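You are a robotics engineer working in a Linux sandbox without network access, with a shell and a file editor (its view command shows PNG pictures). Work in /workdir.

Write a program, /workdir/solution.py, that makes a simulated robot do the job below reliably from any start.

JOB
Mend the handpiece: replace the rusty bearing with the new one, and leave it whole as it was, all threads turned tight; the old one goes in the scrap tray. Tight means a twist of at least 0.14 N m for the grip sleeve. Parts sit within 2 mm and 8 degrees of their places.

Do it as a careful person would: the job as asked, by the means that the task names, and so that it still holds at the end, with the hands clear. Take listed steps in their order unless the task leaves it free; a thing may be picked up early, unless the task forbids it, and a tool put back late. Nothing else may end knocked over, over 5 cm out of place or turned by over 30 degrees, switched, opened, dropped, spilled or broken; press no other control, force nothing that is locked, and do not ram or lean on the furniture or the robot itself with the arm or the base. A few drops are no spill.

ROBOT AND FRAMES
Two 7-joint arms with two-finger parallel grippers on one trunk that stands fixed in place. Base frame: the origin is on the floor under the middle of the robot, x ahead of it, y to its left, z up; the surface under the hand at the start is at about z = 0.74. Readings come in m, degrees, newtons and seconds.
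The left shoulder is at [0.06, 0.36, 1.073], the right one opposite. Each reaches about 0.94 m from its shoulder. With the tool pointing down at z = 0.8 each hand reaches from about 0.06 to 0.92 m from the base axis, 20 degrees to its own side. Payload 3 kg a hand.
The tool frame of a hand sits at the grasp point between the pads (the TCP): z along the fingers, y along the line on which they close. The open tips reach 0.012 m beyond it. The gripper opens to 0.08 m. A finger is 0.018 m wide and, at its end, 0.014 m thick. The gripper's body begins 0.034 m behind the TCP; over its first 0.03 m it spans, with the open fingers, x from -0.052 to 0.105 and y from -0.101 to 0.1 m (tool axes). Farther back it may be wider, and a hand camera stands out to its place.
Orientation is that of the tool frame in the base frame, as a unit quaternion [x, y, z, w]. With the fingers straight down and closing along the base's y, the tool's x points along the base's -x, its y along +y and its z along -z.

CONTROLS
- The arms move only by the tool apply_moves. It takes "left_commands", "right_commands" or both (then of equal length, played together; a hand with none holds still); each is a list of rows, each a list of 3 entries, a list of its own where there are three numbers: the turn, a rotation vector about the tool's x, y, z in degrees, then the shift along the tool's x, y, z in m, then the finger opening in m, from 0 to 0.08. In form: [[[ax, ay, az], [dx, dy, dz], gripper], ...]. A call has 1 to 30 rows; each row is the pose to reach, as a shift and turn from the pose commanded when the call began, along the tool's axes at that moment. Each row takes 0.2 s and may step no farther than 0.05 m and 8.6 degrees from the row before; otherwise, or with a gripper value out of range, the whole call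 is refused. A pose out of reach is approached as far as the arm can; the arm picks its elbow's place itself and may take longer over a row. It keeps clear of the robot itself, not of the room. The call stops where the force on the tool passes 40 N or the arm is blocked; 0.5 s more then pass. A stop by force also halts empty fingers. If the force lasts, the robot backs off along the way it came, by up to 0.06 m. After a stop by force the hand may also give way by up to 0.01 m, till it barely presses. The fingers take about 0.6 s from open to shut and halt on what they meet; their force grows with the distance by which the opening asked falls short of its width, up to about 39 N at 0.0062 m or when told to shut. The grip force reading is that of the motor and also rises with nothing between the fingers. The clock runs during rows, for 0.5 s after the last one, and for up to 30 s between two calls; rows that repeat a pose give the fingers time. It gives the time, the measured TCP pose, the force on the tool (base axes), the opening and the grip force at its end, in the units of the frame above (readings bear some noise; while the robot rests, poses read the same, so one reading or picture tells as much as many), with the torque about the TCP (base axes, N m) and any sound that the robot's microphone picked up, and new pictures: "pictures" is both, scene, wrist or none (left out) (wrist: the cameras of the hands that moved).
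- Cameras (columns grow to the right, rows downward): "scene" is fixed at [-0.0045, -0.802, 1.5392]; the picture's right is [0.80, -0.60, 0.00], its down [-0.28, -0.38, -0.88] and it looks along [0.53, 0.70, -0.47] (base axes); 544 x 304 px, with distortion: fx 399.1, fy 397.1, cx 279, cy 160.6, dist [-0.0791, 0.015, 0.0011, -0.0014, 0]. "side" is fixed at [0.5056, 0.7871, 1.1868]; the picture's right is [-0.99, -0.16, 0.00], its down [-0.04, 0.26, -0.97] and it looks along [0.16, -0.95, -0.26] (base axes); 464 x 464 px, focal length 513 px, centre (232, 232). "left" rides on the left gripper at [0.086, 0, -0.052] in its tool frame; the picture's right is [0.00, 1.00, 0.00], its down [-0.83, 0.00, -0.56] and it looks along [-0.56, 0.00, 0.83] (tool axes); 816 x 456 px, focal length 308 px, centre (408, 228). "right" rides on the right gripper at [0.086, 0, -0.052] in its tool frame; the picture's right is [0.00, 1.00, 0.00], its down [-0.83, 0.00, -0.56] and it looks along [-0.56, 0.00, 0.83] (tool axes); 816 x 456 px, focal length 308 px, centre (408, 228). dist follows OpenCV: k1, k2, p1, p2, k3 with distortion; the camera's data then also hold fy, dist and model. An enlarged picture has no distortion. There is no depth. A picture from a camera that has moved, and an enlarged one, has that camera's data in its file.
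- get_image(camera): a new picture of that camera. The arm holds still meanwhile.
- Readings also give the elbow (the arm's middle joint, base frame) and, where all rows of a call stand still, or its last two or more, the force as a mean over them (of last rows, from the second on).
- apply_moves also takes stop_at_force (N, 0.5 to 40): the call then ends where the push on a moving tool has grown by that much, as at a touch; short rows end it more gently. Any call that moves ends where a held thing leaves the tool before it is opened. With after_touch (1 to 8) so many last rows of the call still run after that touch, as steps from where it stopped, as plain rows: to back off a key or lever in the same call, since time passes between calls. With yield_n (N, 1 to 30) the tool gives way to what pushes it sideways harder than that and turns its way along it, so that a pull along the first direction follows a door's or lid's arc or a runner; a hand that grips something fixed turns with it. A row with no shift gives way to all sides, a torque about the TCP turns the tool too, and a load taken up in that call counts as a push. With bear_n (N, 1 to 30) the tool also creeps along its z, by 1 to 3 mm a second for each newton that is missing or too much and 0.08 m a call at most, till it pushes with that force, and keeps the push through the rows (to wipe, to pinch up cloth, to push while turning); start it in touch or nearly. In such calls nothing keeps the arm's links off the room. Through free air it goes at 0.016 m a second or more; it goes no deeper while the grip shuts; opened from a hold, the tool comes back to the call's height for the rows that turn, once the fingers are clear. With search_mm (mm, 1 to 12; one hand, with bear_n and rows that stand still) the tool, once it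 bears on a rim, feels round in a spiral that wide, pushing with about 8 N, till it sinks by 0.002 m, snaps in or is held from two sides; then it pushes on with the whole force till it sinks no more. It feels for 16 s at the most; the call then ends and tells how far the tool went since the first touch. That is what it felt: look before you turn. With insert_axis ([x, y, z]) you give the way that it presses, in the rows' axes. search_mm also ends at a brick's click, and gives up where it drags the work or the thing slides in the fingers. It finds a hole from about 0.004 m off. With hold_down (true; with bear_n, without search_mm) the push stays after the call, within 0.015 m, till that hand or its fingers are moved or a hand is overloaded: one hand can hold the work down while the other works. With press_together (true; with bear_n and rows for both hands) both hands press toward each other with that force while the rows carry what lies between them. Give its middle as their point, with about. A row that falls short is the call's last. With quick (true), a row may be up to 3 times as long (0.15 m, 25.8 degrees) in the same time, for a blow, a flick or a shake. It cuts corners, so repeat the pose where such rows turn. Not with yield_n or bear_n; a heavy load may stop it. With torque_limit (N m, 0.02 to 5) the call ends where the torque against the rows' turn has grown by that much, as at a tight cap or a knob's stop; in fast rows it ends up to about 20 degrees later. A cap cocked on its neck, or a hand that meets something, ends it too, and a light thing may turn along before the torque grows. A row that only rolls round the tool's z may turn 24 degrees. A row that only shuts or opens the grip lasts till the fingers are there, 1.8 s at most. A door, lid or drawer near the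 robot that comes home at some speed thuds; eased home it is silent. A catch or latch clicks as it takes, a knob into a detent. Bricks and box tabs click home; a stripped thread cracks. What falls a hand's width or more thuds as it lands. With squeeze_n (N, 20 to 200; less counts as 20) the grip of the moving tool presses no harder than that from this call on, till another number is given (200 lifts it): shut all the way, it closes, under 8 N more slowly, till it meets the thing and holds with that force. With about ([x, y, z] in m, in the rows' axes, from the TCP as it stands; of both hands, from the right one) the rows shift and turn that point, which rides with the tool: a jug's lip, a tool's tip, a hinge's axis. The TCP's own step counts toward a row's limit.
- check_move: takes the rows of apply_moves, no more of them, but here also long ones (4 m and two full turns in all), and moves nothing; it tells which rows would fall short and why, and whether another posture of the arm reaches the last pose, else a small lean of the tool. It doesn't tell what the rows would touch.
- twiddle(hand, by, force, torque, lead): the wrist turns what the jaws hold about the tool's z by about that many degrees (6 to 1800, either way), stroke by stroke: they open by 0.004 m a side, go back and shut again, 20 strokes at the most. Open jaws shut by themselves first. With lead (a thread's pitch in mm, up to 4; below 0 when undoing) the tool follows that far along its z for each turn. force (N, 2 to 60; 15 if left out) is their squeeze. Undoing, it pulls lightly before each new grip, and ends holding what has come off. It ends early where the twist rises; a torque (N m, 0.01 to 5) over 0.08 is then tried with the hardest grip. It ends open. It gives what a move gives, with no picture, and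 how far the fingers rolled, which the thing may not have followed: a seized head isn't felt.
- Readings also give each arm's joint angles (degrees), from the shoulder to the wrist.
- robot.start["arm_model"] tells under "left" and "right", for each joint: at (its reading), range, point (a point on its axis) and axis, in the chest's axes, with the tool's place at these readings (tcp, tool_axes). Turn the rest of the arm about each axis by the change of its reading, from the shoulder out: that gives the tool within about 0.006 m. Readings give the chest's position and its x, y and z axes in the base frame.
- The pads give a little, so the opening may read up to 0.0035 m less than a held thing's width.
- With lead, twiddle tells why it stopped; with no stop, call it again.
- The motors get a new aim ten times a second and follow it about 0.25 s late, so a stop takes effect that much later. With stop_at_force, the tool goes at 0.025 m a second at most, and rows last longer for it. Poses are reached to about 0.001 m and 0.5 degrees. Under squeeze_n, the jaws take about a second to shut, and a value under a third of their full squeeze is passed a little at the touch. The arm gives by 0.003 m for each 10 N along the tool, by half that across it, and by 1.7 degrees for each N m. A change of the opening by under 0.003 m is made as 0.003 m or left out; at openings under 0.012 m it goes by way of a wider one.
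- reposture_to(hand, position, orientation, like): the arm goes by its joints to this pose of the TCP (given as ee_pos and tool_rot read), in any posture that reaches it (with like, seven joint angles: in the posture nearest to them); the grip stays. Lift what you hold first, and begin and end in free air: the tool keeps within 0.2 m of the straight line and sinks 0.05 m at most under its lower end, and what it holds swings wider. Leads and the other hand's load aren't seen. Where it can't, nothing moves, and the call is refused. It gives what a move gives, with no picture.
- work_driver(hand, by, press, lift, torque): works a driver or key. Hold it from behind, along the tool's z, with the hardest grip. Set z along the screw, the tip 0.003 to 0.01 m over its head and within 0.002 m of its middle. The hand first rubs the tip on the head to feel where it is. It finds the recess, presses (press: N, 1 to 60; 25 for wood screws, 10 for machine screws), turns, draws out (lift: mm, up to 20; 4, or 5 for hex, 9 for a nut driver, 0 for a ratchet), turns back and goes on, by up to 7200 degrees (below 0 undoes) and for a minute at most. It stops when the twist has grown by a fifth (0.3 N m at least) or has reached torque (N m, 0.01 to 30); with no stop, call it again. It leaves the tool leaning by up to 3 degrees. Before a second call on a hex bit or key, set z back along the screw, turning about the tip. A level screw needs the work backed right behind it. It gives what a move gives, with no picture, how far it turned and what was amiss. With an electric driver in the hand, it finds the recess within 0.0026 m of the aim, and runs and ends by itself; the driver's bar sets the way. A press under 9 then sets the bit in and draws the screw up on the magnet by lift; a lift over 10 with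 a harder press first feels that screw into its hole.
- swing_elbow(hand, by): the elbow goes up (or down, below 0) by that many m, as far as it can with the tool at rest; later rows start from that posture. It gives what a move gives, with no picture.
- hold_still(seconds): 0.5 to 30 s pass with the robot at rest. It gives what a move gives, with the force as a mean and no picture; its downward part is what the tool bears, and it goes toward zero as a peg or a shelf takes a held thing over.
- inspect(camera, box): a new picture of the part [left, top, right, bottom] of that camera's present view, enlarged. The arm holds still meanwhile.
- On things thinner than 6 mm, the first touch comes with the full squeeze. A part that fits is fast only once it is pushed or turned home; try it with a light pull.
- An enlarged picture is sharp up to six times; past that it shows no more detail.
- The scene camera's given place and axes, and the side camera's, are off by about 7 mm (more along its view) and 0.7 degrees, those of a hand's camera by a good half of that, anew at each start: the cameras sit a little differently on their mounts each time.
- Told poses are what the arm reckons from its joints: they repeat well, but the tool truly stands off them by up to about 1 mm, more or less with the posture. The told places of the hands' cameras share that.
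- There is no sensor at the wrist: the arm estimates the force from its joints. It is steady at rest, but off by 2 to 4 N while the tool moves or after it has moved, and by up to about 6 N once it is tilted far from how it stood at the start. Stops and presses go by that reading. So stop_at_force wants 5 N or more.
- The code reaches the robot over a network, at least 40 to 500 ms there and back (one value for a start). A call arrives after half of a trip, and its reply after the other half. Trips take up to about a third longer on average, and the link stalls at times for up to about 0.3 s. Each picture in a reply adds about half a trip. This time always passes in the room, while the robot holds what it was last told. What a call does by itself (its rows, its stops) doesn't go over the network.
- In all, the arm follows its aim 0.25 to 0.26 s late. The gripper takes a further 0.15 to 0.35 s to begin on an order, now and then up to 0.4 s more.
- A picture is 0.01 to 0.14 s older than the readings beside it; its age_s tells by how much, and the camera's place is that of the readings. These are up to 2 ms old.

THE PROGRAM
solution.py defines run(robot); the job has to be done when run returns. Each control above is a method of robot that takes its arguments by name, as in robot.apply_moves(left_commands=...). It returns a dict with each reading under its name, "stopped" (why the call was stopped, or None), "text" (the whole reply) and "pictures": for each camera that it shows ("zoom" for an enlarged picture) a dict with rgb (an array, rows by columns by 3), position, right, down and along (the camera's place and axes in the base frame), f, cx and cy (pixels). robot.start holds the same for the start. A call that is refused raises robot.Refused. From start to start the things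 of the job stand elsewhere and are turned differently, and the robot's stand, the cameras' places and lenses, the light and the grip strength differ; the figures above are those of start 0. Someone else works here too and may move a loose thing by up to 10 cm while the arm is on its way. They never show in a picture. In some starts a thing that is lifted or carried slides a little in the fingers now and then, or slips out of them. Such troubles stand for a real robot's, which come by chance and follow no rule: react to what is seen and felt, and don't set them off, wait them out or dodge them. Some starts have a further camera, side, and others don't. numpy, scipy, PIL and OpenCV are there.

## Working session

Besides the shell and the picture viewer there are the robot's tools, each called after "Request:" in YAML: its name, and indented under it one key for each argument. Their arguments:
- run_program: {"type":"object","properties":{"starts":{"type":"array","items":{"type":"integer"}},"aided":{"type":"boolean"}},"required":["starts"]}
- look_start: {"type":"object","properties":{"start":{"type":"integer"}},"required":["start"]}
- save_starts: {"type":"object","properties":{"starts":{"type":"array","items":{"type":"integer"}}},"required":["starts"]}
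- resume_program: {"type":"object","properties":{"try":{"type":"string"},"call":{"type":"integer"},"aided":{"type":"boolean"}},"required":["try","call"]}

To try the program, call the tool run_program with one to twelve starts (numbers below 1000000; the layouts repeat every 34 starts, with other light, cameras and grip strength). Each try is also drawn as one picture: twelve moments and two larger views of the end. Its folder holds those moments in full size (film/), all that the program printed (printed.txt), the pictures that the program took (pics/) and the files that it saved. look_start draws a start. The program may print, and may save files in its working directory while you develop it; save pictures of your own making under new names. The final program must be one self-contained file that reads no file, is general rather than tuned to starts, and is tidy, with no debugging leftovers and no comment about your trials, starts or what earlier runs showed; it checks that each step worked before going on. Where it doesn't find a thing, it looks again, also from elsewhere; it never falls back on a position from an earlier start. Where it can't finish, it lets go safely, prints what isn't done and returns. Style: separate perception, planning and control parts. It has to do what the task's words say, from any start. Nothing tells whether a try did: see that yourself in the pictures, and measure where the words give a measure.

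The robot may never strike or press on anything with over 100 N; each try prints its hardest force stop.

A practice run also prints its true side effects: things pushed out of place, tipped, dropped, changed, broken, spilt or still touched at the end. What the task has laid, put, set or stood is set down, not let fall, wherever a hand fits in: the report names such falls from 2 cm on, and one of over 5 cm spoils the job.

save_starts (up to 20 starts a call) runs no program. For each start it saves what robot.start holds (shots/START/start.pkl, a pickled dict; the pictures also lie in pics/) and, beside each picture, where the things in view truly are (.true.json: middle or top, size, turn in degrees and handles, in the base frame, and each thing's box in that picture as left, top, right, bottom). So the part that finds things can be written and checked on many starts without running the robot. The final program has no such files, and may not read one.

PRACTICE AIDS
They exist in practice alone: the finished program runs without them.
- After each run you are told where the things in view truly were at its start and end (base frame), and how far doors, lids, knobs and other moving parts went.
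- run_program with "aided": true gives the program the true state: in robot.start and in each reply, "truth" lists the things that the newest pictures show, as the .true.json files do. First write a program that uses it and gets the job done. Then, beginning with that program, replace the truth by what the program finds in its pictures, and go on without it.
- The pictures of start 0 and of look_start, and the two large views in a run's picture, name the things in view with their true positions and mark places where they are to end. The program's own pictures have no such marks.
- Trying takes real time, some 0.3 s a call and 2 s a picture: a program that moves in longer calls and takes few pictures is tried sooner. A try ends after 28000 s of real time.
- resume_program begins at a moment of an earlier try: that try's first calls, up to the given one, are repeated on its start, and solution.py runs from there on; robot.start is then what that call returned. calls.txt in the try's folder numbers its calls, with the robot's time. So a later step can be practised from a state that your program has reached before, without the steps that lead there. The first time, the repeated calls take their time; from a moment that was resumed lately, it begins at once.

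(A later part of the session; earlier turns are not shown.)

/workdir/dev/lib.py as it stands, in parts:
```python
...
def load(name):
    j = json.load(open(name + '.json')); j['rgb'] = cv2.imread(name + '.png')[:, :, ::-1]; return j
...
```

View /workdir/v/a.jpg

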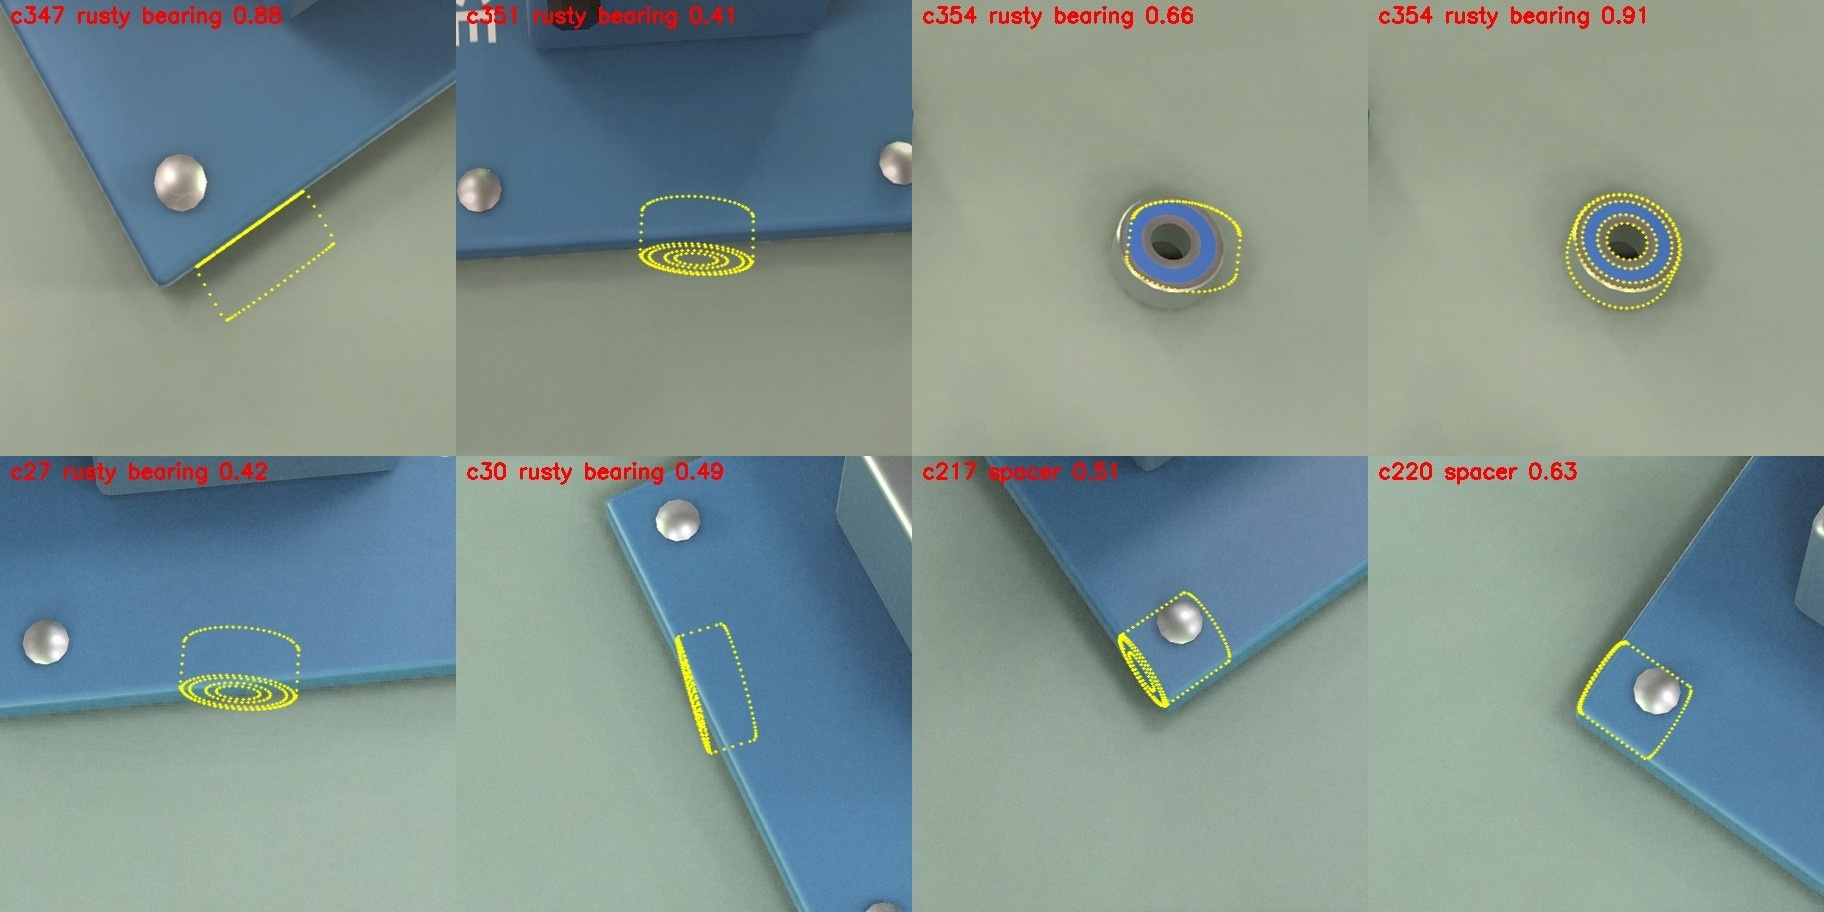

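```bash
cd /workdir && ls runs/033_start16 | grep -v '^o' ; ls runs/033_start16/pics | head -8; python3 -c "
import json;j=json.load(open('runs/033_start16/pics/'+sorted(__import__('os').listdir('runs/033_start16/pics'))[40].replace('.png','.json')));print({k:(v if k!='truth' else v[:2]) for k,v in j.items()})"; sed -n 20,30p runs/033_start16/calls.txt; cat dev/t1.py | head -50; cat shots/16/pics/*left.true.json | head -c 1500
```

```text
calls.txt
film
film.png
pics
printed.txt
s0066.pkl
s0103.pkl
s0129.pkl
s0155.pkl
s0181.pkl
s0204.pkl
s0227.pkl
s0270.pkl
s0291.pkl
s0313.pkl
s0322.pkl
s0331.pkl
s0340.pkl
s0349.pkl
solution.py
000_left.json
000_left.png
000_right.json
000_right.png
000_scene.json
000_scene.png
000_side.json
000_side.png
{'position': [0.6722, -0.0605, 1.0181], 'right': [-0.9742, 0.2257, 0.0023], 'down': [0.1884, 0.8071, 0.5596], 'along': [0.1244, 0.5455, -0.8288], 'f': 1622.9, 'cx': 410.6, 'cy': 707.1, 'age_s': 0.024}
20 32.7 s inspect
21 36.1 s apply_moves
22 37.4 s apply_moves
23 37.5 s inspect
24 38.0 s check_move
25 40.6 s apply_moves
26 41.9 s apply_moves
27 42.0 s inspect
28 48.3 s apply_moves
29 49.5 s apply_moves
30 49.6 s inspect
from lib import *
import time
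def truths(s):
    T={}
    for f in glob.glob(f'/workdir/shots/{s}/pics/*.true.json'):
        for k,v in json.load(open(f)).items():
            if isinstance(v,list):
                for t in v:
                    if isinstance(t,dict) and 'centre' in t: T[t['name']]=np.array(t['centre'])
    return T
def mk(p,E,w=.08):
    v=View(p,E); v.table_tint=table_tint(v); tool=v.told@CAMERA_MOUNT.inverse()
    for b in FINGER_BLOCKS:
        for c in on_both_fingers(b,w): v.cover(tool.place(c))
    return v
def rep(s,V):
    T=truths(s); H=T['grip sleeve']; sg=1 if H[1]>-.03 else -1; t=time.time()
    e=lambda p,q: 'None' if p is None else '%4.0f'%(norm((p.p-q)[:2])*1e3) if q is not None else str(p.p[:2])
    P=find_rectangle(V,np.array([.7,0,0]),.5,is_blue,PLATE_SIZE); c=P.p
    B=find_rectangle(V,c,.45,is_wood,BLOCK_SIZE); Tr=find_rectangle(V,c,.45,is_red,TRAY_SIZE); C=find_card(V,c); S=find_small_things(V,c,.35)
    print(s,'plate',e(P,H),'%.0f'%heading(P.R[:,0]),'block',e(B,H+sg*np.array([.08,.2,0])),'tray',e(Tr,T.get('scrap tray')),'card',None if C is None else (C.p[:2],'%.0f'%heading(C.R[:,0])),'small',[int(norm((p-T['bearing'])[:2])*1e3) for p in S],'%.1fs'%(time.time()-t))
    return C
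if __name__=='__main__':
  for s in range(34):
    st=pickle.load(open(f'/workdir/shots/{s}/start.pkl','rb'))
    rep(s,[mk(st['pictures'][k],err_of(s,k)) for k in('left','right')])
  for s in (0,1,8,16,22):
    V=[mk(load(f'/workdir/runs/026_start{s}/survey{k}'),err_of(s,'right' if s==1 else 'left')) for k in range(4)]
    C=rep(s,V)
    best=[]
    for lean in np.arange(10,35,1.):
        d=.265*np.tan(np.radians(lean)); c=np.array([[0,-.21,0],[0,.21,0],[d,.21,.265],[d,-.21,.265]])
        f=refine_shape(WireShape([straight(c[i],c[(i+1)%4],.005) for i in range(4)]),V,C,[.005,.005,0],[0,0,2],reach=8); best.append((round(f.support,2),lean,f.pose.p[:2]))
    print('   ',max(best,key=lambda x:x[0]))
{"time_s": 0.0, "things": [{"name": "bearing", "centre": [0.802, 0.06, 0.743], "size": [0.017, 0.017, 0.007], "yaw": 31.0, "tilt": 0, "foot_top_z": [0.74, 0.747], "box": [286, 248, 296, 257]}, {"name": "grip sleeve", "centre": [0.69, 0.07, 0.842], "size": [0.027, 0.027, 0.054], "yaw": -90.0, "tilt": 0, "foot_top_z": [0.815, 0.869], "box": [246, 216, 276, 246]}, {"name": "nose cone", "centre": [0.69, 0.07, 0.877], "size": [0.023, 0.023, 0.027], "yaw": -90.0, "tilt": 0, "foot_top_z": [0.863, 0.89], "box": [242, 236, 262, 258]}, {"name": "grinding bur", "centre": [0.69, 0.07, 0.892], "size": [0.006, 0.006, 0.048], "yaw": -90.0, "tilt": 0, "foot_top_z": [0.868, 0.917], "box": [235, 254, 246, 269]}, {"name": "scrap tray", "top": [0.727, -0.107, 0.744], "size": [0.09, 0.07], "yaw": -97.0}, {"name": "scrap tray", "centre": [0.727, -0.107, 0.751], "size": [0.1, 0.08, 0.022], "yaw": -97.0, "tilt": 0, "foot_top_z": [0.74, 0.762], "box": [144, 197, 221, 246]}]}
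```

```bash
cd /workdir/dev; wc -l src/*.py debug.py; cat src/00_head.py src/10_shapes.py src/15_parts.py
```

```text
   120 src/00_head.py
   147 src/10_shapes.py
    74 src/15_parts.py
   197 src/20_fit.py
   127 src/25_table.py
   100 src/28_locate.py
   349 src/40_plan.py
   227 src/50_control.py
   626 src/60_job.py
   133 debug.py
  2100 total
"""Replace the rusty bearing of a handpiece and leave the handpiece whole.

The file has five parts: geometry and the shapes of the things, perception, planning, control,
and the job itself.  Lengths are in metres and angles in degrees unless a name says otherwise.
"""
import re
from contextlib import suppress
from copy import copy
from dataclasses import dataclass, field, replace
from functools import cached_property
from itertools import islice, product

import cv2
import numpy as np
from scipy import ndimage
from scipy.spatial.transform import Rotation

# ======================================================================================
# Geometry
# ======================================================================================

MM = 0.001
UP = np.array([0.0, 0.0, 1.0])
TABLE_Z = 0.74


def unit(v):
    v = np.asarray(v, float)
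    return v / np.maximum(np.linalg.norm(v, axis=-1, keepdims=True), 1e-12)


def norm(v):
    return float(np.linalg.norm(v))


def turned(vector):
    """Rotation matrix of a rotation vector."""
    return Rotation.from_rotvec(vector, degrees=True).as_matrix()


def turn_of(matrix):
    """Rotation vector of a rotation matrix."""
    return Rotation.from_matrix(matrix).as_rotvec(degrees=True)


def angle_between(a, b):
    return float(np.degrees(np.arccos(np.clip(unit(a) @ unit(b), -1, 1))))


def aligning(a, b):
    """The smallest rotation that takes the direction a to the direction b."""
    pivot = np.cross(a, b)
    if norm(pivot) < 1e-9:
        pivot = np.cross(a, [0.3, 0.5, 0.8])
    return turned(unit(pivot) * angle_between(a, b))


def at_height(point, z):
    return np.array([point[0], point[1], z], float)


def heading(vector):
    return float(np.degrees(np.arctan2(vector[1], vector[0])))


def towards(angle):
    return np.array([np.cos(np.radians(angle)), np.sin(np.radians(angle)), 0.0])


def wrapped(angle):
    return (angle + 180.0) % 360.0 - 180.0


def lattice(*axes):
    """All combinations of the given coordinates, one point a row."""
    return np.stack(np.meshgrid(*axes, indexing='ij'), -1).reshape(-1, len(axes)).astype(float)


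def span(reach, step):
    """Values from -reach to reach, zero among them."""
    count = int(round(reach / step))
    return np.arange(-count, count + 1) * step


@dataclass(frozen=True)
class Pose:
    p: np.ndarray
    R: np.ndarray = field(default_factory=lambda: np.eye(3))

    @property
    def axis(self):
        return self.R[:, 2]

    @property
    def is_upright(self):
        return self.axis[2] > 0.7

    def place(self, points):
        return np.asarray(points, float) @ self.R.T + self.p

    def local(self, points):
        return (np.asarray(points, float) - self.p) @ self.R

    def inverse(self):
        return Pose(-self.p @ self.R, self.R.T)

    def __matmul__(self, other):
        return Pose(self.place(other.p), self.R @ other.R)

    def shifted(self, vector):
        return Pose(self.p + vector, self.R)

    def raised(self, height):
        return self.shifted(height * UP)

    def at_height(self, z):
        return Pose(at_height(self.p, z), self.R)

    def swung(self, rotation, pivot):
        return Pose(pivot + rotation @ (self.p - pivot), rotation @ self.R)


# ======================================================================================
# Shapes
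# ======================================================================================

class Shape:
    """Something whose edges can be looked for in a picture."""
    spins = [0]         # turns about its z axis that look different
    spin_sd = 0.0
    size_sd = 0.015
    black = False


class TurnedShape(Shape):
    """A body of revolution about its z axis, with its foot at the origin.

    All lists hold (radius, height) in mm: `outside` runs up the outside, `bore` down the
    inside, and `rings` are further circles that show as edges.
    """
    CELL = 0.1 * MM

    def __init__(self, outside, bore, rings, black=False):
        self.black = black
        self.outside = np.array(outside, float) * MM
        self.rings = np.array(rings, float).reshape(-1, 2) * MM
        self.radius, self.length = self.outside.max(0)
        self.middle = UP * self.length / 2
        self.spacing = float(np.clip(self.radius / 9, 0.45 * MM, 1.2 * MM))
        section = np.vstack([self.outside, np.array(bore, float) * MM])
        section[section[:, 0] == 0, 0] = -MM
        solid = np.zeros((int(self.length / self.CELL) + 6, int(self.radius / self.CELL) + 6), np.uint8)
        cv2.fillPoly(solid, [np.rint(section / self.CELL).astype(np.int32) + (0, 2)], 1)
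        self.solid = cv2.erode(solid, np.ones((5, 5), np.uint8)) > 0

    def contains(self, points):
        column = (np.hypot(points[..., 0], points[..., 1]) / self.CELL + 0.5).astype(int)
        row = (points[..., 2] / self.CELL + 2.5).astype(int)
        return self.solid[row.clip(0, self.solid.shape[0] - 1), column.clip(0, self.solid.shape[1] - 1)]

    def lowest(self, pose):
        """The height of its lowest point in a pose."""
        radii, heights = self.outside.T
        return pose.p[2] + (heights * pose.axis[2] - radii * norm(pose.axis[:2])).min()

    def lying(self, place, angle):
        """Its pose when it lies on its side over a point of a surface, with its top toward a heading."""
        return Pose(place + self.radius * UP - towards(angle) * self.length / 2, aligning(UP, towards(angle)))

    def arc(self, radius, height, start, end):
        count = int(round(abs(end - start) * radius / self.spacing))
        angles = start + (np.arange(count) + 0.5) / max(count, 1) * (end - start)
        cos, sin = np.cos(angles), np.sin(angles)
        return np.column_stack([radius * cos, radius * sin, height + 0 * cos]), np.column_stack([-sin, cos, 0 * cos])

    def silhouette(self, eye):
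        """Lines along the flanks where they turn away from the eye, joined by arcs."""
        bearing, distance = np.arctan2(eye[1], eye[0]), max(np.hypot(eye[0], eye[1]), 1e-6)
        corners = np.vstack([[0, self.outside[0, 1]], self.outside, [0, self.length]])
        pieces, previous = [], None
        for (r0, h0), (r1, h1) in zip(corners, corners[1:]):
            cosine = (r0 + (r1 - r0) / max(h1 - h0, 1e-9) * (eye[2] - h0)) / distance
            half = np.arccos(np.clip(cosine, -1, 1))
            for sign in (-1, 1):
                if previous is not None:
                    pieces.append(self.arc(r0, h0, bearing + sign * previous, bearing + sign * half))
                if abs(cosine) < 0.99:
                    outward = towards(np.degrees(bearing + sign * half))
                    pieces.append(straight(r0 * outward + h0 * UP, r1 * outward + h1 * UP, 1.3 * self.spacing))
            previous = half
        return pieces

    def outline(self, eye):
        """Points and tangents of the edges that can be seen from a place."""
        pieces = self.silhouette(eye) + [self.arc(radius, height, 0, 2 * np.pi) for radius, height in self.rings]
        points, tangents = (np.vstack(column) for column in zip(*pieces))
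        depths = np.arange(0.6 * MM, min(self.length + 2 * self.radius, 0.04), 0.7 * MM)
        hidden = self.contains(points[:, None] + depths[:, None] * unit(eye - points)[:, None]).any(1)
        return points[~hidden], tangents[~hidden]


class CoilShape(Shape):
    """A spring about its z axis, with its foot at the origin and some of each end wound flat.  Sizes in mm."""
    spins, spin_sd, black = range(0, 360, 30), 20.0, True

    def __init__(self, radius, length, wire, turns, flat):
        self.radius, self.length, self.wire = radius * MM, length * MM, wire * MM / 2
        self.middle = UP * self.length / 2
        wound = np.linspace(0, turns, 200)
        heights = np.interp(wound, [flat, turns - flat], [1.4 * self.wire, self.length - 1.4 * self.wire])
        self.line = np.array([(self.radius - self.wire) * towards(360 * turn) for turn in wound]) + np.outer(heights, UP)

    def outline(self, eye):
        """Points and tangents of the edges that stand against the background."""
        tangents = unit(np.gradient(self.line, axis=0))
        aside = self.wire * unit(np.cross(tangents, eye - self.line))
        points = np.vstack([self.line + aside, self.line - aside])
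        offsets = self.line - points[:, None]
        along = np.einsum('ijk,ik->ij', offsets, unit(eye - points))
        hidden = ((abs(along) > 2 * self.wire) & ((offsets ** 2).sum(2) - along ** 2 < 1.4 * self.wire ** 2)).any(1)
        return points[~hidden], np.vstack([tangents, tangents])[~hidden]


class WireShape(Shape):
    """A shape given by pieces of edge that are always in sight."""
    size_sd = 0.0

    def __init__(self, pieces):
        self.points, self.tangents = (np.vstack(column) for column in zip(*pieces))
        self.middle = self.points.mean(0)

    def outline(self, eye):
        return self.points, self.tangents


def straight(start, end, spacing):
    """Points and tangents along a straight edge."""
    count = int(round(norm(end - start) / spacing))
    shares = (np.arange(count)[:, None] + 0.5) / max(count, 1)
    return start + shares * (end - start), np.tile(unit(end - start), (count, 1))


# Edges of one fingertip in the tool frame (mm), with y counted from the face of its pad.
FINGER_EDGES = np.array([
    [(9.09, 9.52, -5.0), (9.09, 9.48, 9.0)], [(9.09, 14.46, -5.0), (9.09, 14.24, 9.0)],
    [(-6.5, 8.0, -6.18), (9.0, 8.03, -6.18)], [(-6.76, 0.8, -6.5), (-7.16, 8.0, -6.5)],
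    [(8.75, 1.0, -5.36), (8.75, 8.3, -5.39)], [(8.75, 1.0, 9.67), (8.75, 14.0, 9.95)]]) * MM
FINGER_BLOCKS = [lattice((-9.3, 9.3), (-0.4, 15), (-6.5, 10)) * MM,
                 np.vstack([lattice((-10, 10), (8, 17), [-6]), lattice((-10, 10), (19, 28), [-30])]) * MM]
CAMERA_MOUNT = Pose(np.array([86.6, 0, -52.4]) * MM,
                    Rotation.from_matrix([[0, -0.8263, -0.5633], [1, 0, 0], [0, -0.5633, 0.8263]]).as_matrix())


def on_both_fingers(points, opening):
    return [(points + (0, opening / 2, 0)) * (1, side, 1) for side in (1, -1)]


def finger_shape(opening):
    return WireShape([straight(*edge, 0.7 * MM) for edges in on_both_fingers(FINGER_EDGES, opening) for edge in edges])


# Length, width and height of the larger things.
PLATE_SIZE = (0.100, 0.075, 0.005)
CLAMP_SIZE = (0.056, 0.056, 0.046)
BLOCK_SIZE = (0.060, 0.034, 0.020)
TRAY_SIZE = (0.100, 0.080, 0.022)
CARD_SIZE = (0.420, 0.193, 0.265)


def bearing_shape(radius, height, seal_outer, seal_inner):
    edge = radius - 0.27
    return TurnedShape([(edge, 0), (radius, 0.27), (radius, height - 0.27), (edge, height)],
                       [(3.2, height), (3.2, 0)], [(ring, height) for ring in (edge, seal_outer, seal_inner, 3.2)])


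def bur_shape(shank_from):
    """The bur, leaving out the end of the shank that is sunk in something."""
    head = [(2.1, 33.9), (3, 35.3), (3, 43.3), (2.48, 45.5), (1.64, 47.5), (0.86, 48.8)]
    return TurnedShape([(1.17, shank_from), (1.17, 33.8)] + head, [(0, 48.8), (0, shank_from)], [(1.17, 30.4)])


@dataclass(frozen=True, eq=False)
class Part:
    name: str
    shape: TurnedShape
    seat: float                 # height of its foot in the whole handpiece
    mouth: float                # height of its foot when it first meets the handpiece on the way on
    grip: float                 # height of the TCP over its foot when it is taken standing
    waist: float                # distance from its foot to where it is taken lying
    reversible: bool = False    # both of its ends are alike
    sure: float = 0.42          # the support from which a fit of its shape is believed

    @property
    def width(self):
        return 2 * self.shape.radius

    @property
    def opening(self):
        return self.width + 0.011


SPINDLE_TOP = 0.882
CONE_TOP = 0.890
HANDPIECE_TOP = 0.917
LOWEST_TCP_OVER_SPINDLE = 0.8485
HOLE_DEPTH = 0.015
TRAY_FLOOR = 0.744
CARD_LEAN = 30.0

BUR = Part('bur', bur_shape(0), seat=0.868, mouth=CONE_TOP, grip=0.0425, waist=0.0393)
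CONE = Part('nose cone',
            TurnedShape([(11.5, 0), (11.5, 10.9), (4.6, 26.4), (3.8, 27)], [(1.9, 27), (1.9, 22), (4, 20), (9, 6), (9, 0)],
                        [(1.9, 27), (9, 0), (11.5, 0)]),
            seat=0.863, mouth=0.869, grip=0.014, waist=0.0065, sure=0.6)
SLEEVE = Part('grip sleeve',
              TurnedShape([(13.5, 0), (13.5, 23.2), (11.46, 48), (8.96, 48), (8.96, 54)],
                          [(7.85, 54), (7.85, 40), (11, 10), (11, 0)],
                          [(11.46, 48), (8.96, 48), (8.96, 54), (7.85, 54), (11, 0), (13.5, 0)]),
              seat=0.815, mouth=0.833, grip=0.0355, waist=0.02)
FRONT_BEARING = Part('front bearing', bearing_shape(7.5, 6.05, 6.13, 4.77),
                     seat=0.855, mouth=SPINDLE_TOP, grip=0.013, waist=0.003, reversible=True)
SPRING = Part('spring',
              TurnedShape([(5.2, 0.2), (5.75, 0.45), (5.95, 1), (5.95, 9), (5.75, 9.55), (5.2, 9.8)],
                          [(0, 9.8), (0, 0.2)], [], black=True),
              seat=0.845, mouth=SPINDLE_TOP, grip=0.0135, waist=0.005, reversible=True)
SPACER = Part('spacer',
              TurnedShape([(5.7, 0), (6, 0.3), (6, 11.7), (5.7, 12)], [(3.27, 12), (3.27, 0)],
                          [(3.27, 12), (5.7, 12), (6, 11.7)]),
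              seat=0.833, mouth=SPINDLE_TOP, grip=0.0165, waist=0.006, reversible=True)
RUSTY_BEARING = Part('rusty bearing', bearing_shape(8.5, 7, 7.1, 4.72),
                     seat=0.826, mouth=SPINDLE_TOP, grip=0.0135, waist=0.0035, reversible=True)
NEW_BEARING = replace(RUSTY_BEARING, name='new bearing')
BEARINGS = (FRONT_BEARING, RUSTY_BEARING, NEW_BEARING)
STACK = (RUSTY_BEARING, SPACER, SPRING, FRONT_BEARING, SLEEVE, CONE, BUR)       # in the order in which they go on

HELD_SPRING = CoilShape(5.95, 10, 1.47, 4, 0.6)      # light only shows between its coils when it is held up
SUNK_BUR = bur_shape(23)
SEAL_POINTS = np.array([0.0059 * towards(angle) + 0.007 * UP for angle in range(0, 360, 20)])
HOLE_PLACES = lattice([-0.018, 0, 0.018], [0], [BLOCK_SIZE[2]])
HOLES = WireShape([(place + points, tangents) for place in HOLE_PLACES
                   for points, tangents in [SUNK_BUR.arc(1.75 * MM, 0, 0, 2 * np.pi)]])
```

```bash
cd /workdir/dev; cat src/20_fit.py src/25_table.py
```

```text
# ======================================================================================
# Perception: fitting shapes to the edges in a picture
# ======================================================================================

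class View:
    """A picture, the pose of its camera, and the outlines of what stands in front of the scene."""

    def __init__(self, picture, mount_error=Pose(np.zeros(3))):
        self.rgb = np.asarray(picture['rgb'], np.float32)
        axes = np.column_stack([picture['right'], picture['down'], picture['along']])
        self.told = Pose(np.asarray(picture['position'], float), Rotation.from_matrix(axes).as_matrix())
        self.camera = self.told @ mount_error
        self.tool = self.told @ CAMERA_MOUNT.inverse()
        self.table_tint = np.zeros(3)
        self.f = float(picture['f'])
        self.centre = np.array([picture['cx'], picture['cy']], float) - 0.5
        self.blind = np.zeros(self.rgb.shape[:2], np.uint8)

    def project(self, points):
        local = self.camera.local(points)
        return self.centre + self.f * local[..., :2] / np.maximum(local[..., 2:], 1e-3)

    def on_level(self, pixels, z):
        """Where the rays through the pixels meet a horizontal plane."""
        slopes = (np.asarray(pixels, float) - self.centre) / self.f
        rays = np.concatenate([slopes, np.ones_like(slopes[..., :1])], -1) @ self.camera.R.T
        return self.camera.p + rays * (z - self.camera.p[2]) / np.minimum(rays[..., 2:], -1e-3)

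    def pixels_per_metre(self, point):
        return self.f / max(self.camera.local(point)[2], 0.02)

    def cover(self, corners):
        """Mark the outline of a convex body as hiding what lies behind it."""
        hull = cv2.convexHull(np.clip(self.project(corners), -9999, 9999).astype(np.int32))
        cv2.fillConvexPoly(self.blind, hull, 1)

    def ignoring(self, bodies):
        view = copy(self)
        view.blind = self.blind.copy()
        for corners in bodies:
            view.cover(corners)
        return view

    def shows(self, pixels, border=3):
        height, width = self.blind.shape
        u, v = np.moveaxis(np.rint(pixels).astype(int), -1, 0)
        inside = (u >= border) & (u < width - border) & (v >= border) & (v < height - border)
        return inside & (self.blind[v.clip(0, height - 1), u.clip(0, width - 1)] == 0)

    def silhouettes(self, point):
        """A coarser view that only tells black things from the rest, with the gleams on them wiped out."""
        per_mm = self.pixels_per_metre(point) * MM
        scale = min(1.0, 5 / per_mm)
        matt = cv2.morphologyEx(self.smooth.max(2), cv2.MORPH_OPEN, disc(0.3 * per_mm))
        shade = np.interp(matt / np.exp(self.table_tint[2]), [0.35, 0.7], [0, 30]).astype(np.float32)
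        view = copy(self)
        view.rgb = cv2.resize(np.dstack([shade] * 3), None, fx=scale, fy=scale, interpolation=cv2.INTER_AREA)
        view.blind = cv2.resize(self.blind, None, fx=scale, fy=scale, interpolation=cv2.INTER_NEAREST)
        view.f, view.centre = self.f * scale, (self.centre + 0.5) * scale - 0.5
        for name in ('smooth', 'edges'):
            vars(view).pop(name, None)
        return view

    @cached_property
    def smooth(self):
        return cv2.GaussianBlur(self.rgb, (0, 0), 0.8)

    def colours(self, points):
        pixels = self.project(points)
        return sample(self.smooth, pixels[self.shows(pixels)][None])[0] if self.shows(pixels).any() else np.zeros((0, 3))

    @cached_property
    def edges(self):
        """Edge strength and doubled edge angle as a vector field, and the grain of the picture."""
        image = cv2.GaussianBlur(self.rgb, (0, 0), 1.3)
        gu, gv = (cv2.Sobel(image, cv2.CV_32F, *order, scale=1 / 8) for order in ((1, 0), (0, 1)))
        vectors = np.dstack([(gu * gu - gv * gv).sum(2), 2 * (gu * gv).sum(2)])
        power = np.linalg.norm(vectors, axis=2)
        strength = np.sqrt(power)
        grain = max(float(np.percentile(strength, 40)), 0.25)
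        ridge = np.clip(strength - cv2.GaussianBlur(strength, (0, 0), 2.5) * 0.8, 0, None)
        vectors *= (ridge / (ridge + 2.5 * grain) / (power + 1e-6) * (self.blind == 0))[..., None]
        return vectors.astype(np.float32), grain


def disc(radius):
    size = 2 * max(1, int(round(radius))) + 1
    return cv2.getStructuringElement(cv2.MORPH_ELLIPSE, (size, size))


def sample(image, pixels):
    """Interpolated values of an image at a two-dimensional array of pixels."""
    return cv2.remap(image, np.asarray(pixels, np.float32), None, cv2.INTER_LINEAR, borderMode=cv2.BORDER_CONSTANT)


def projected_outline(shape, pose, view):
    """Points on the visible edges of a shape, their pixels, and the edge normals in the picture."""
    points, tangents = shape.outline(pose.local(view.camera.p))
    points, tangents = pose.place(points), tangents @ pose.R.T
    pixels = view.project(points)
    along = unit(view.project(points + 1e-4 * tangents) - pixels)
    return points, pixels, np.column_stack([-along[:, 1], along[:, 0]])


def search_shape(shape, view, pose, offsets, step, keep=3):
    """The shifts of a pose, out of a lattice of the given step, where its edges match best, with their scores."""
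    points, _, normals = projected_outline(shape, pose, view)
    thinned = slice(None, None, max(1, len(points) // 140))
    points, normals = points[thinned], normals[thinned]
    wanted = np.column_stack([normals[:, 0] ** 2 - normals[:, 1] ** 2, 2 * normals[:, 0] * normals[:, 1]])
    blur = max(0.45 * step * view.pixels_per_metre(pose.p), 0.6)
    vectors = cv2.GaussianBlur(view.edges[0], (0, 0), blur)
    scores = np.concatenate([(sample(vectors, view.project(points + chunk[:, None])) * wanted).sum(2).mean(1)
                             for chunk in np.array_split(offsets, 1 + len(offsets) // 4000)])
    best = []
    while len(best) < keep and np.isfinite(scores.max()):
        offset = offsets[scores.argmax()]
        best.append((scores.max(), pose.shifted(offset)))
        scores[np.linalg.norm(offsets - offset, axis=1) < 3.1 * step] = -np.inf
    return best


def match_edges(view, pixels, normals, reach):
    """For each point: how far along its normal the likeliest edge lies, and how distinct it is."""
    steps = span(reach + 1.5, 0.5)
    lines = pixels[:, None] + steps[:, None] * normals[:, None]
    along = np.column_stack([normals[:, 1], -normals[:, 0]])[:, None]
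    profile = sum(sample(view.smooth, lines + shift * along) for shift in (-1.5, 0, 1.5)) / 3
    slope = np.linalg.norm(profile[:, 3:] - profile[:, :-3], axis=2) / 1.5
    steps = (steps[3:] + steps[:-3]) / 2
    peaks = (slope[:, 1:-1] > slope[:, :-2]) & (slope[:, 1:-1] >= slope[:, 2:])
    distinct = np.clip(slope[:, 1:-1] - 1.5 * view.edges[1], 0, None)
    distinct = distinct / (distinct + 3 * view.edges[1]) * peaks
    best = (distinct * np.exp(-0.5 * (steps[1:-1] / (0.8 * reach)) ** 2)).argmax(1)
    rows = np.arange(len(pixels))
    before, peak, after = (slope[rows, best + k] for k in range(3))
    fraction = np.clip(0.5 * (before - after) / np.minimum(before - 2 * peak + after, -1e-6), -0.5, 0.5)
    return steps[best + 1] + 0.5 * fraction, distinct[rows, best]


@dataclass
class Fit:
    pose: Pose
    support: float      # share of the shape's visible edges that the pictures bear out
    seen: float         # share of the shape's edges that lie in the pictures


def refine_shape(shape, views, pose, shift_sd, turn_sd, basis=np.eye(3), reach=6.0):
    """Slide a shape onto the edges.  The spreads, along the basis, say how freely it may move.

    The shape may also spin about its axis, and seem a little larger or smaller than it is.
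    """
    spread = np.maximum([*shift_sd, *np.radians([*turn_sd, shape.spin_sd]), shape.size_sd], 1e-7)
    moved, support, seen = np.zeros(8), 0.0, 0.0
    for radius in [max(reach * share, 1.5) for share in (1, 0.8, 0.6, 0.45, 0.3, 0.3, 0.25)]:
        pivot, pivots = pose.place(shape.middle), np.vstack([basis.T, pose.axis])
        slopes, gaps, weights, total = [], [], [], 0
        for view in views:
            points, pixels, normals = projected_outline(shape, pose, view)
            total += len(points)
            shown = view.shows(pixels)
            if not shown.any():
                continue
            points, pixels, normals = points[shown], pixels[shown], normals[shown]
            gap, weight = match_edges(view, pixels, normals, radius)
            motions = [*basis.T, *(np.cross(axis, points - pivot) for axis in pivots), points - pivot]
            slopes.append(np.column_stack([((view.project(points + 1e-5 * motion) - pixels) * normals).sum(1) / 1e-5
                                           for motion in motions]))
            gaps.append(gap)
            weights.append(weight)
        if sum(map(len, gaps)) < 12:
            return Fit(pose, 0.0, 0.0)
        slope, gap, weight = np.vstack(slopes) * spread, np.concatenate(gaps), np.concatenate(weights)
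        step = np.zeros(8)
        for _ in range(4):
            trust = 0.25 * weight / (1 + ((gap - slope @ step) / (0.4 * radius)) ** 2) ** 2
            step = np.linalg.solve(slope.T @ (slope * trust[:, None]) + np.eye(8), slope.T @ (trust * gap) - moved)
        moved[:7] += step[:7]
        support = float(np.mean(np.minimum(1.6 * weight, 1) * np.exp(-0.5 * (gap - slope @ step) ** 2)))
        seen = len(gap) / total
        step = step * spread
        pose = pose.swung(turned(np.degrees(step[3:7] @ pivots)), pivot).shifted(basis @ step[:3])
    return Fit(pose, support, seen)


def locate_shape(shape, view, guesses, offsets, step, shift_sd, turn_sd=(0, 0, 0), basis=np.eye(3), keep=5):
    """Search round each guess, refine the best matches, and return the best fit."""
    if shape.black:
        view = view.silhouettes(guesses[0].p)
    spun = [Pose(guess.p, guess.R @ turned(spin * UP)) for guess in guesses for spin in shape.spins]
    matches = sorted((match for pose in spun for match in search_shape(shape, view, pose, offsets, step)),
                     key=lambda match: -match[0])
    reach = float(np.clip(1.2 * step * view.pixels_per_metre(guesses[0].p), 3, 14))
    fits = [refine_shape(shape, [view], pose, shift_sd, turn_sd, basis, reach) for _, pose in matches[:max(keep, len(shape.spins))]]
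    return max(fits, key=lambda fit: fit.support * min(1.0, 0.5 + fit.seen))


# ======================================================================================
# Perception: telling the things on the table by their colours
# ======================================================================================

def tint_of(rgb):
    """Logarithms of red over green, of blue over green, and of green."""
    red, green, blue = np.moveaxis(np.log(rgb + 6.0), -1, 0)
    return np.stack([red - green, blue - green, green], -1)


def table_tint(view):
    """The tint of the table, which fills most of the space before the robot."""
    colours = view.colours(lattice(np.arange(0.5, 0.86, 0.01), span(0.35, 0.01), [TABLE_Z]))
    return np.median(tint_of(colours if len(colours) else view.rgb.reshape(-1, 3)), 0)


# The tests take tints from which the table's tint has been subtracted.
def is_table(red, blue, light):
    return (abs(red) < 0.07) & (blue > -0.2) & (blue < 0.09) & (light > -0.9)


def is_blue(red, blue, light):
    return (blue > 0.14) & (blue - red > 0.15)


def is_red(red, blue, light):
    return (red > 0.5) & (blue > -0.1)


def is_wood(red, blue, light):
    return (red > 0.13) & (blue < -0.13) & (light > -0.9)


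def is_paper(red, blue, light):
    return (red > 0.09) & (blue > -0.08) & (light > -0.3)


@dataclass
class Patch:
    """The rectangle round a connected area; its long side lies along the x axis of its pose."""
    pose: Pose
    length: float
    width: float
    table_around: float


class TopView:
    """Pictures laid onto a horizontal plane, one layer for each."""

    def __init__(self, views, centre, reach, cell, z=TABLE_Z):
        steps = span(reach, cell)
        self.cell = cell
        self.points = (at_height(centre, z) + lattice(steps, steps, [0])).reshape(len(steps), len(steps), 3)
        pixels = [view.project(self.points) for view in views]
        self.shown = np.array([view.shows(where) for view, where in zip(views, pixels)])
        self.tints = np.array([tint_of(sample(view.smooth, where)) - view.table_tint
                               for view, where in zip(views, pixels)])
        self.table = self.anywhere(is_table)

    def anywhere(self, test):
        return (test(*np.moveaxis(self.tints, -1, 0)) & self.shown).any(0)

    def disc(self, radius):
        return disc(radius / self.cell)

    def patches(self, mask, gap):
        """The connected areas of a mask, with narrow gaps bridged."""
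        labels, count = ndimage.label(cv2.morphologyEx(mask.astype(np.uint8), cv2.MORPH_CLOSE, self.disc(gap)))
        patches = []
        for label in np.nonzero(np.bincount(labels.ravel())[1:] >= 4)[0] + 1:
            area = labels == label
            centre, sides, angle = cv2.minAreaRect((self.points[area][:, :2] / MM).astype(np.float32))
            inner, outer = (cv2.dilate(area.astype(np.uint8), self.disc(radius)) for radius in (0.006, 0.016))
            ring = (outer > inner) & self.shown.any(0)
            pose = Pose(at_height(np.array(centre) * MM, TABLE_Z), turned(UP * (angle + 90 * (sides[1] > sides[0]))))
            patches.append(Patch(pose, max(sides) * MM + self.cell, min(sides) * MM + self.cell,
                                 float(self.table[ring].mean()) if ring.any() else 0.0))
        return patches


def find_rectangle(views, centre, reach, test, size):
    """Pose of the flat-topped thing of a given colour and size that stands on the table, or None."""
    length, width, height = size
    top = TopView(views, centre, reach, 2 * MM, TABLE_Z + 0.8 * height)
    rated = [(abs(np.log(patch.length / length)) + abs(np.log(patch.width / width)) + 1 - patch.table_around, patch)
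             for patch in top.patches(top.anywhere(test) & ~top.table, 3 * MM) if patch.table_around > 0.35]
    misfit, patch = min(rated, key=lambda pair: pair[0], default=(np.inf, None))
    return patch.pose if misfit < 1.1 else None


def find_card(views, centre):
    """Pose of the front edge of the card's foot, with x pointing into the card, or None."""
    top = TopView(views, centre, 0.5, 4 * MM)
    paper = (top.anywhere(is_paper) & ~top.table).astype(np.float32)
    table = top.table.astype(np.float32)
    half = CARD_SIZE[0] / 2
    behind = lattice([0.004, 0.008], span(half - 0.005, 0.012), [0])
    before = np.vstack([lattice([-0.004, -0.008], span(half - 0.005, 0.012), [0]),
                        lattice([0.002], [-half - 0.02, -half - 0.012, half + 0.012, half + 0.02] * 5, [0])])
    border = (cv2.dilate(table, top.disc(top.cell)) * paper > 0) & (np.linalg.norm(top.points - centre, axis=2) < 0.35)
    feet = top.points[border]
    best, pose = 0.62, None
    for angle in np.arange(0, 360, 1.5):
        rotation = turned(UP * angle)
        facing = feet[(feet - centre) @ rotation[:, 0] > 0.05]
        if len(facing):
            scores = np.prod([sample(layer, (facing[:, None] + probes @ rotation.T - top.points[0, 0])[..., 1::-1]
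                                     / top.cell).mean(1) for layer, probes in ((paper, behind), (table, before))], 0)
            if scores.max() > best:
                best, pose = scores.max(), Pose(facing[scores.argmax()], rotation)
    return pose


def find_strays(views, known_bodies, centre, reach):
    """Patches where something other than the known things stands out from the table, the nearest first."""
    top = TopView([view.ignoring(known_bodies) for view in views], centre, reach, 1.5 * MM, TABLE_Z + 0.003)
    odd = []
    for tints, shown in zip(top.tints, top.shown):
        coarse = ndimage.median_filter(tints[::4, ::4], (9, 9, 1))
        contrast = abs(tints - cv2.resize(coarse, tints.shape[1::-1])) / (0.06, 0.07, 0.3)
        odd.append((contrast.max(2) > 1) | ~is_table(*np.moveaxis(tints, -1, 0)) | ~shown)
    in_the_open = cv2.erode(top.shown.any(0).astype(np.uint8), top.disc(0.005)) > 0
    patches = [patch for patch in top.patches(np.all(odd, 0) & in_the_open, 2 * MM)
               if 0.005 < patch.length < 0.15 and patch.table_around > 0.55]
    return sorted(patches, key=lambda patch: norm(patch.pose.p - centre))
```

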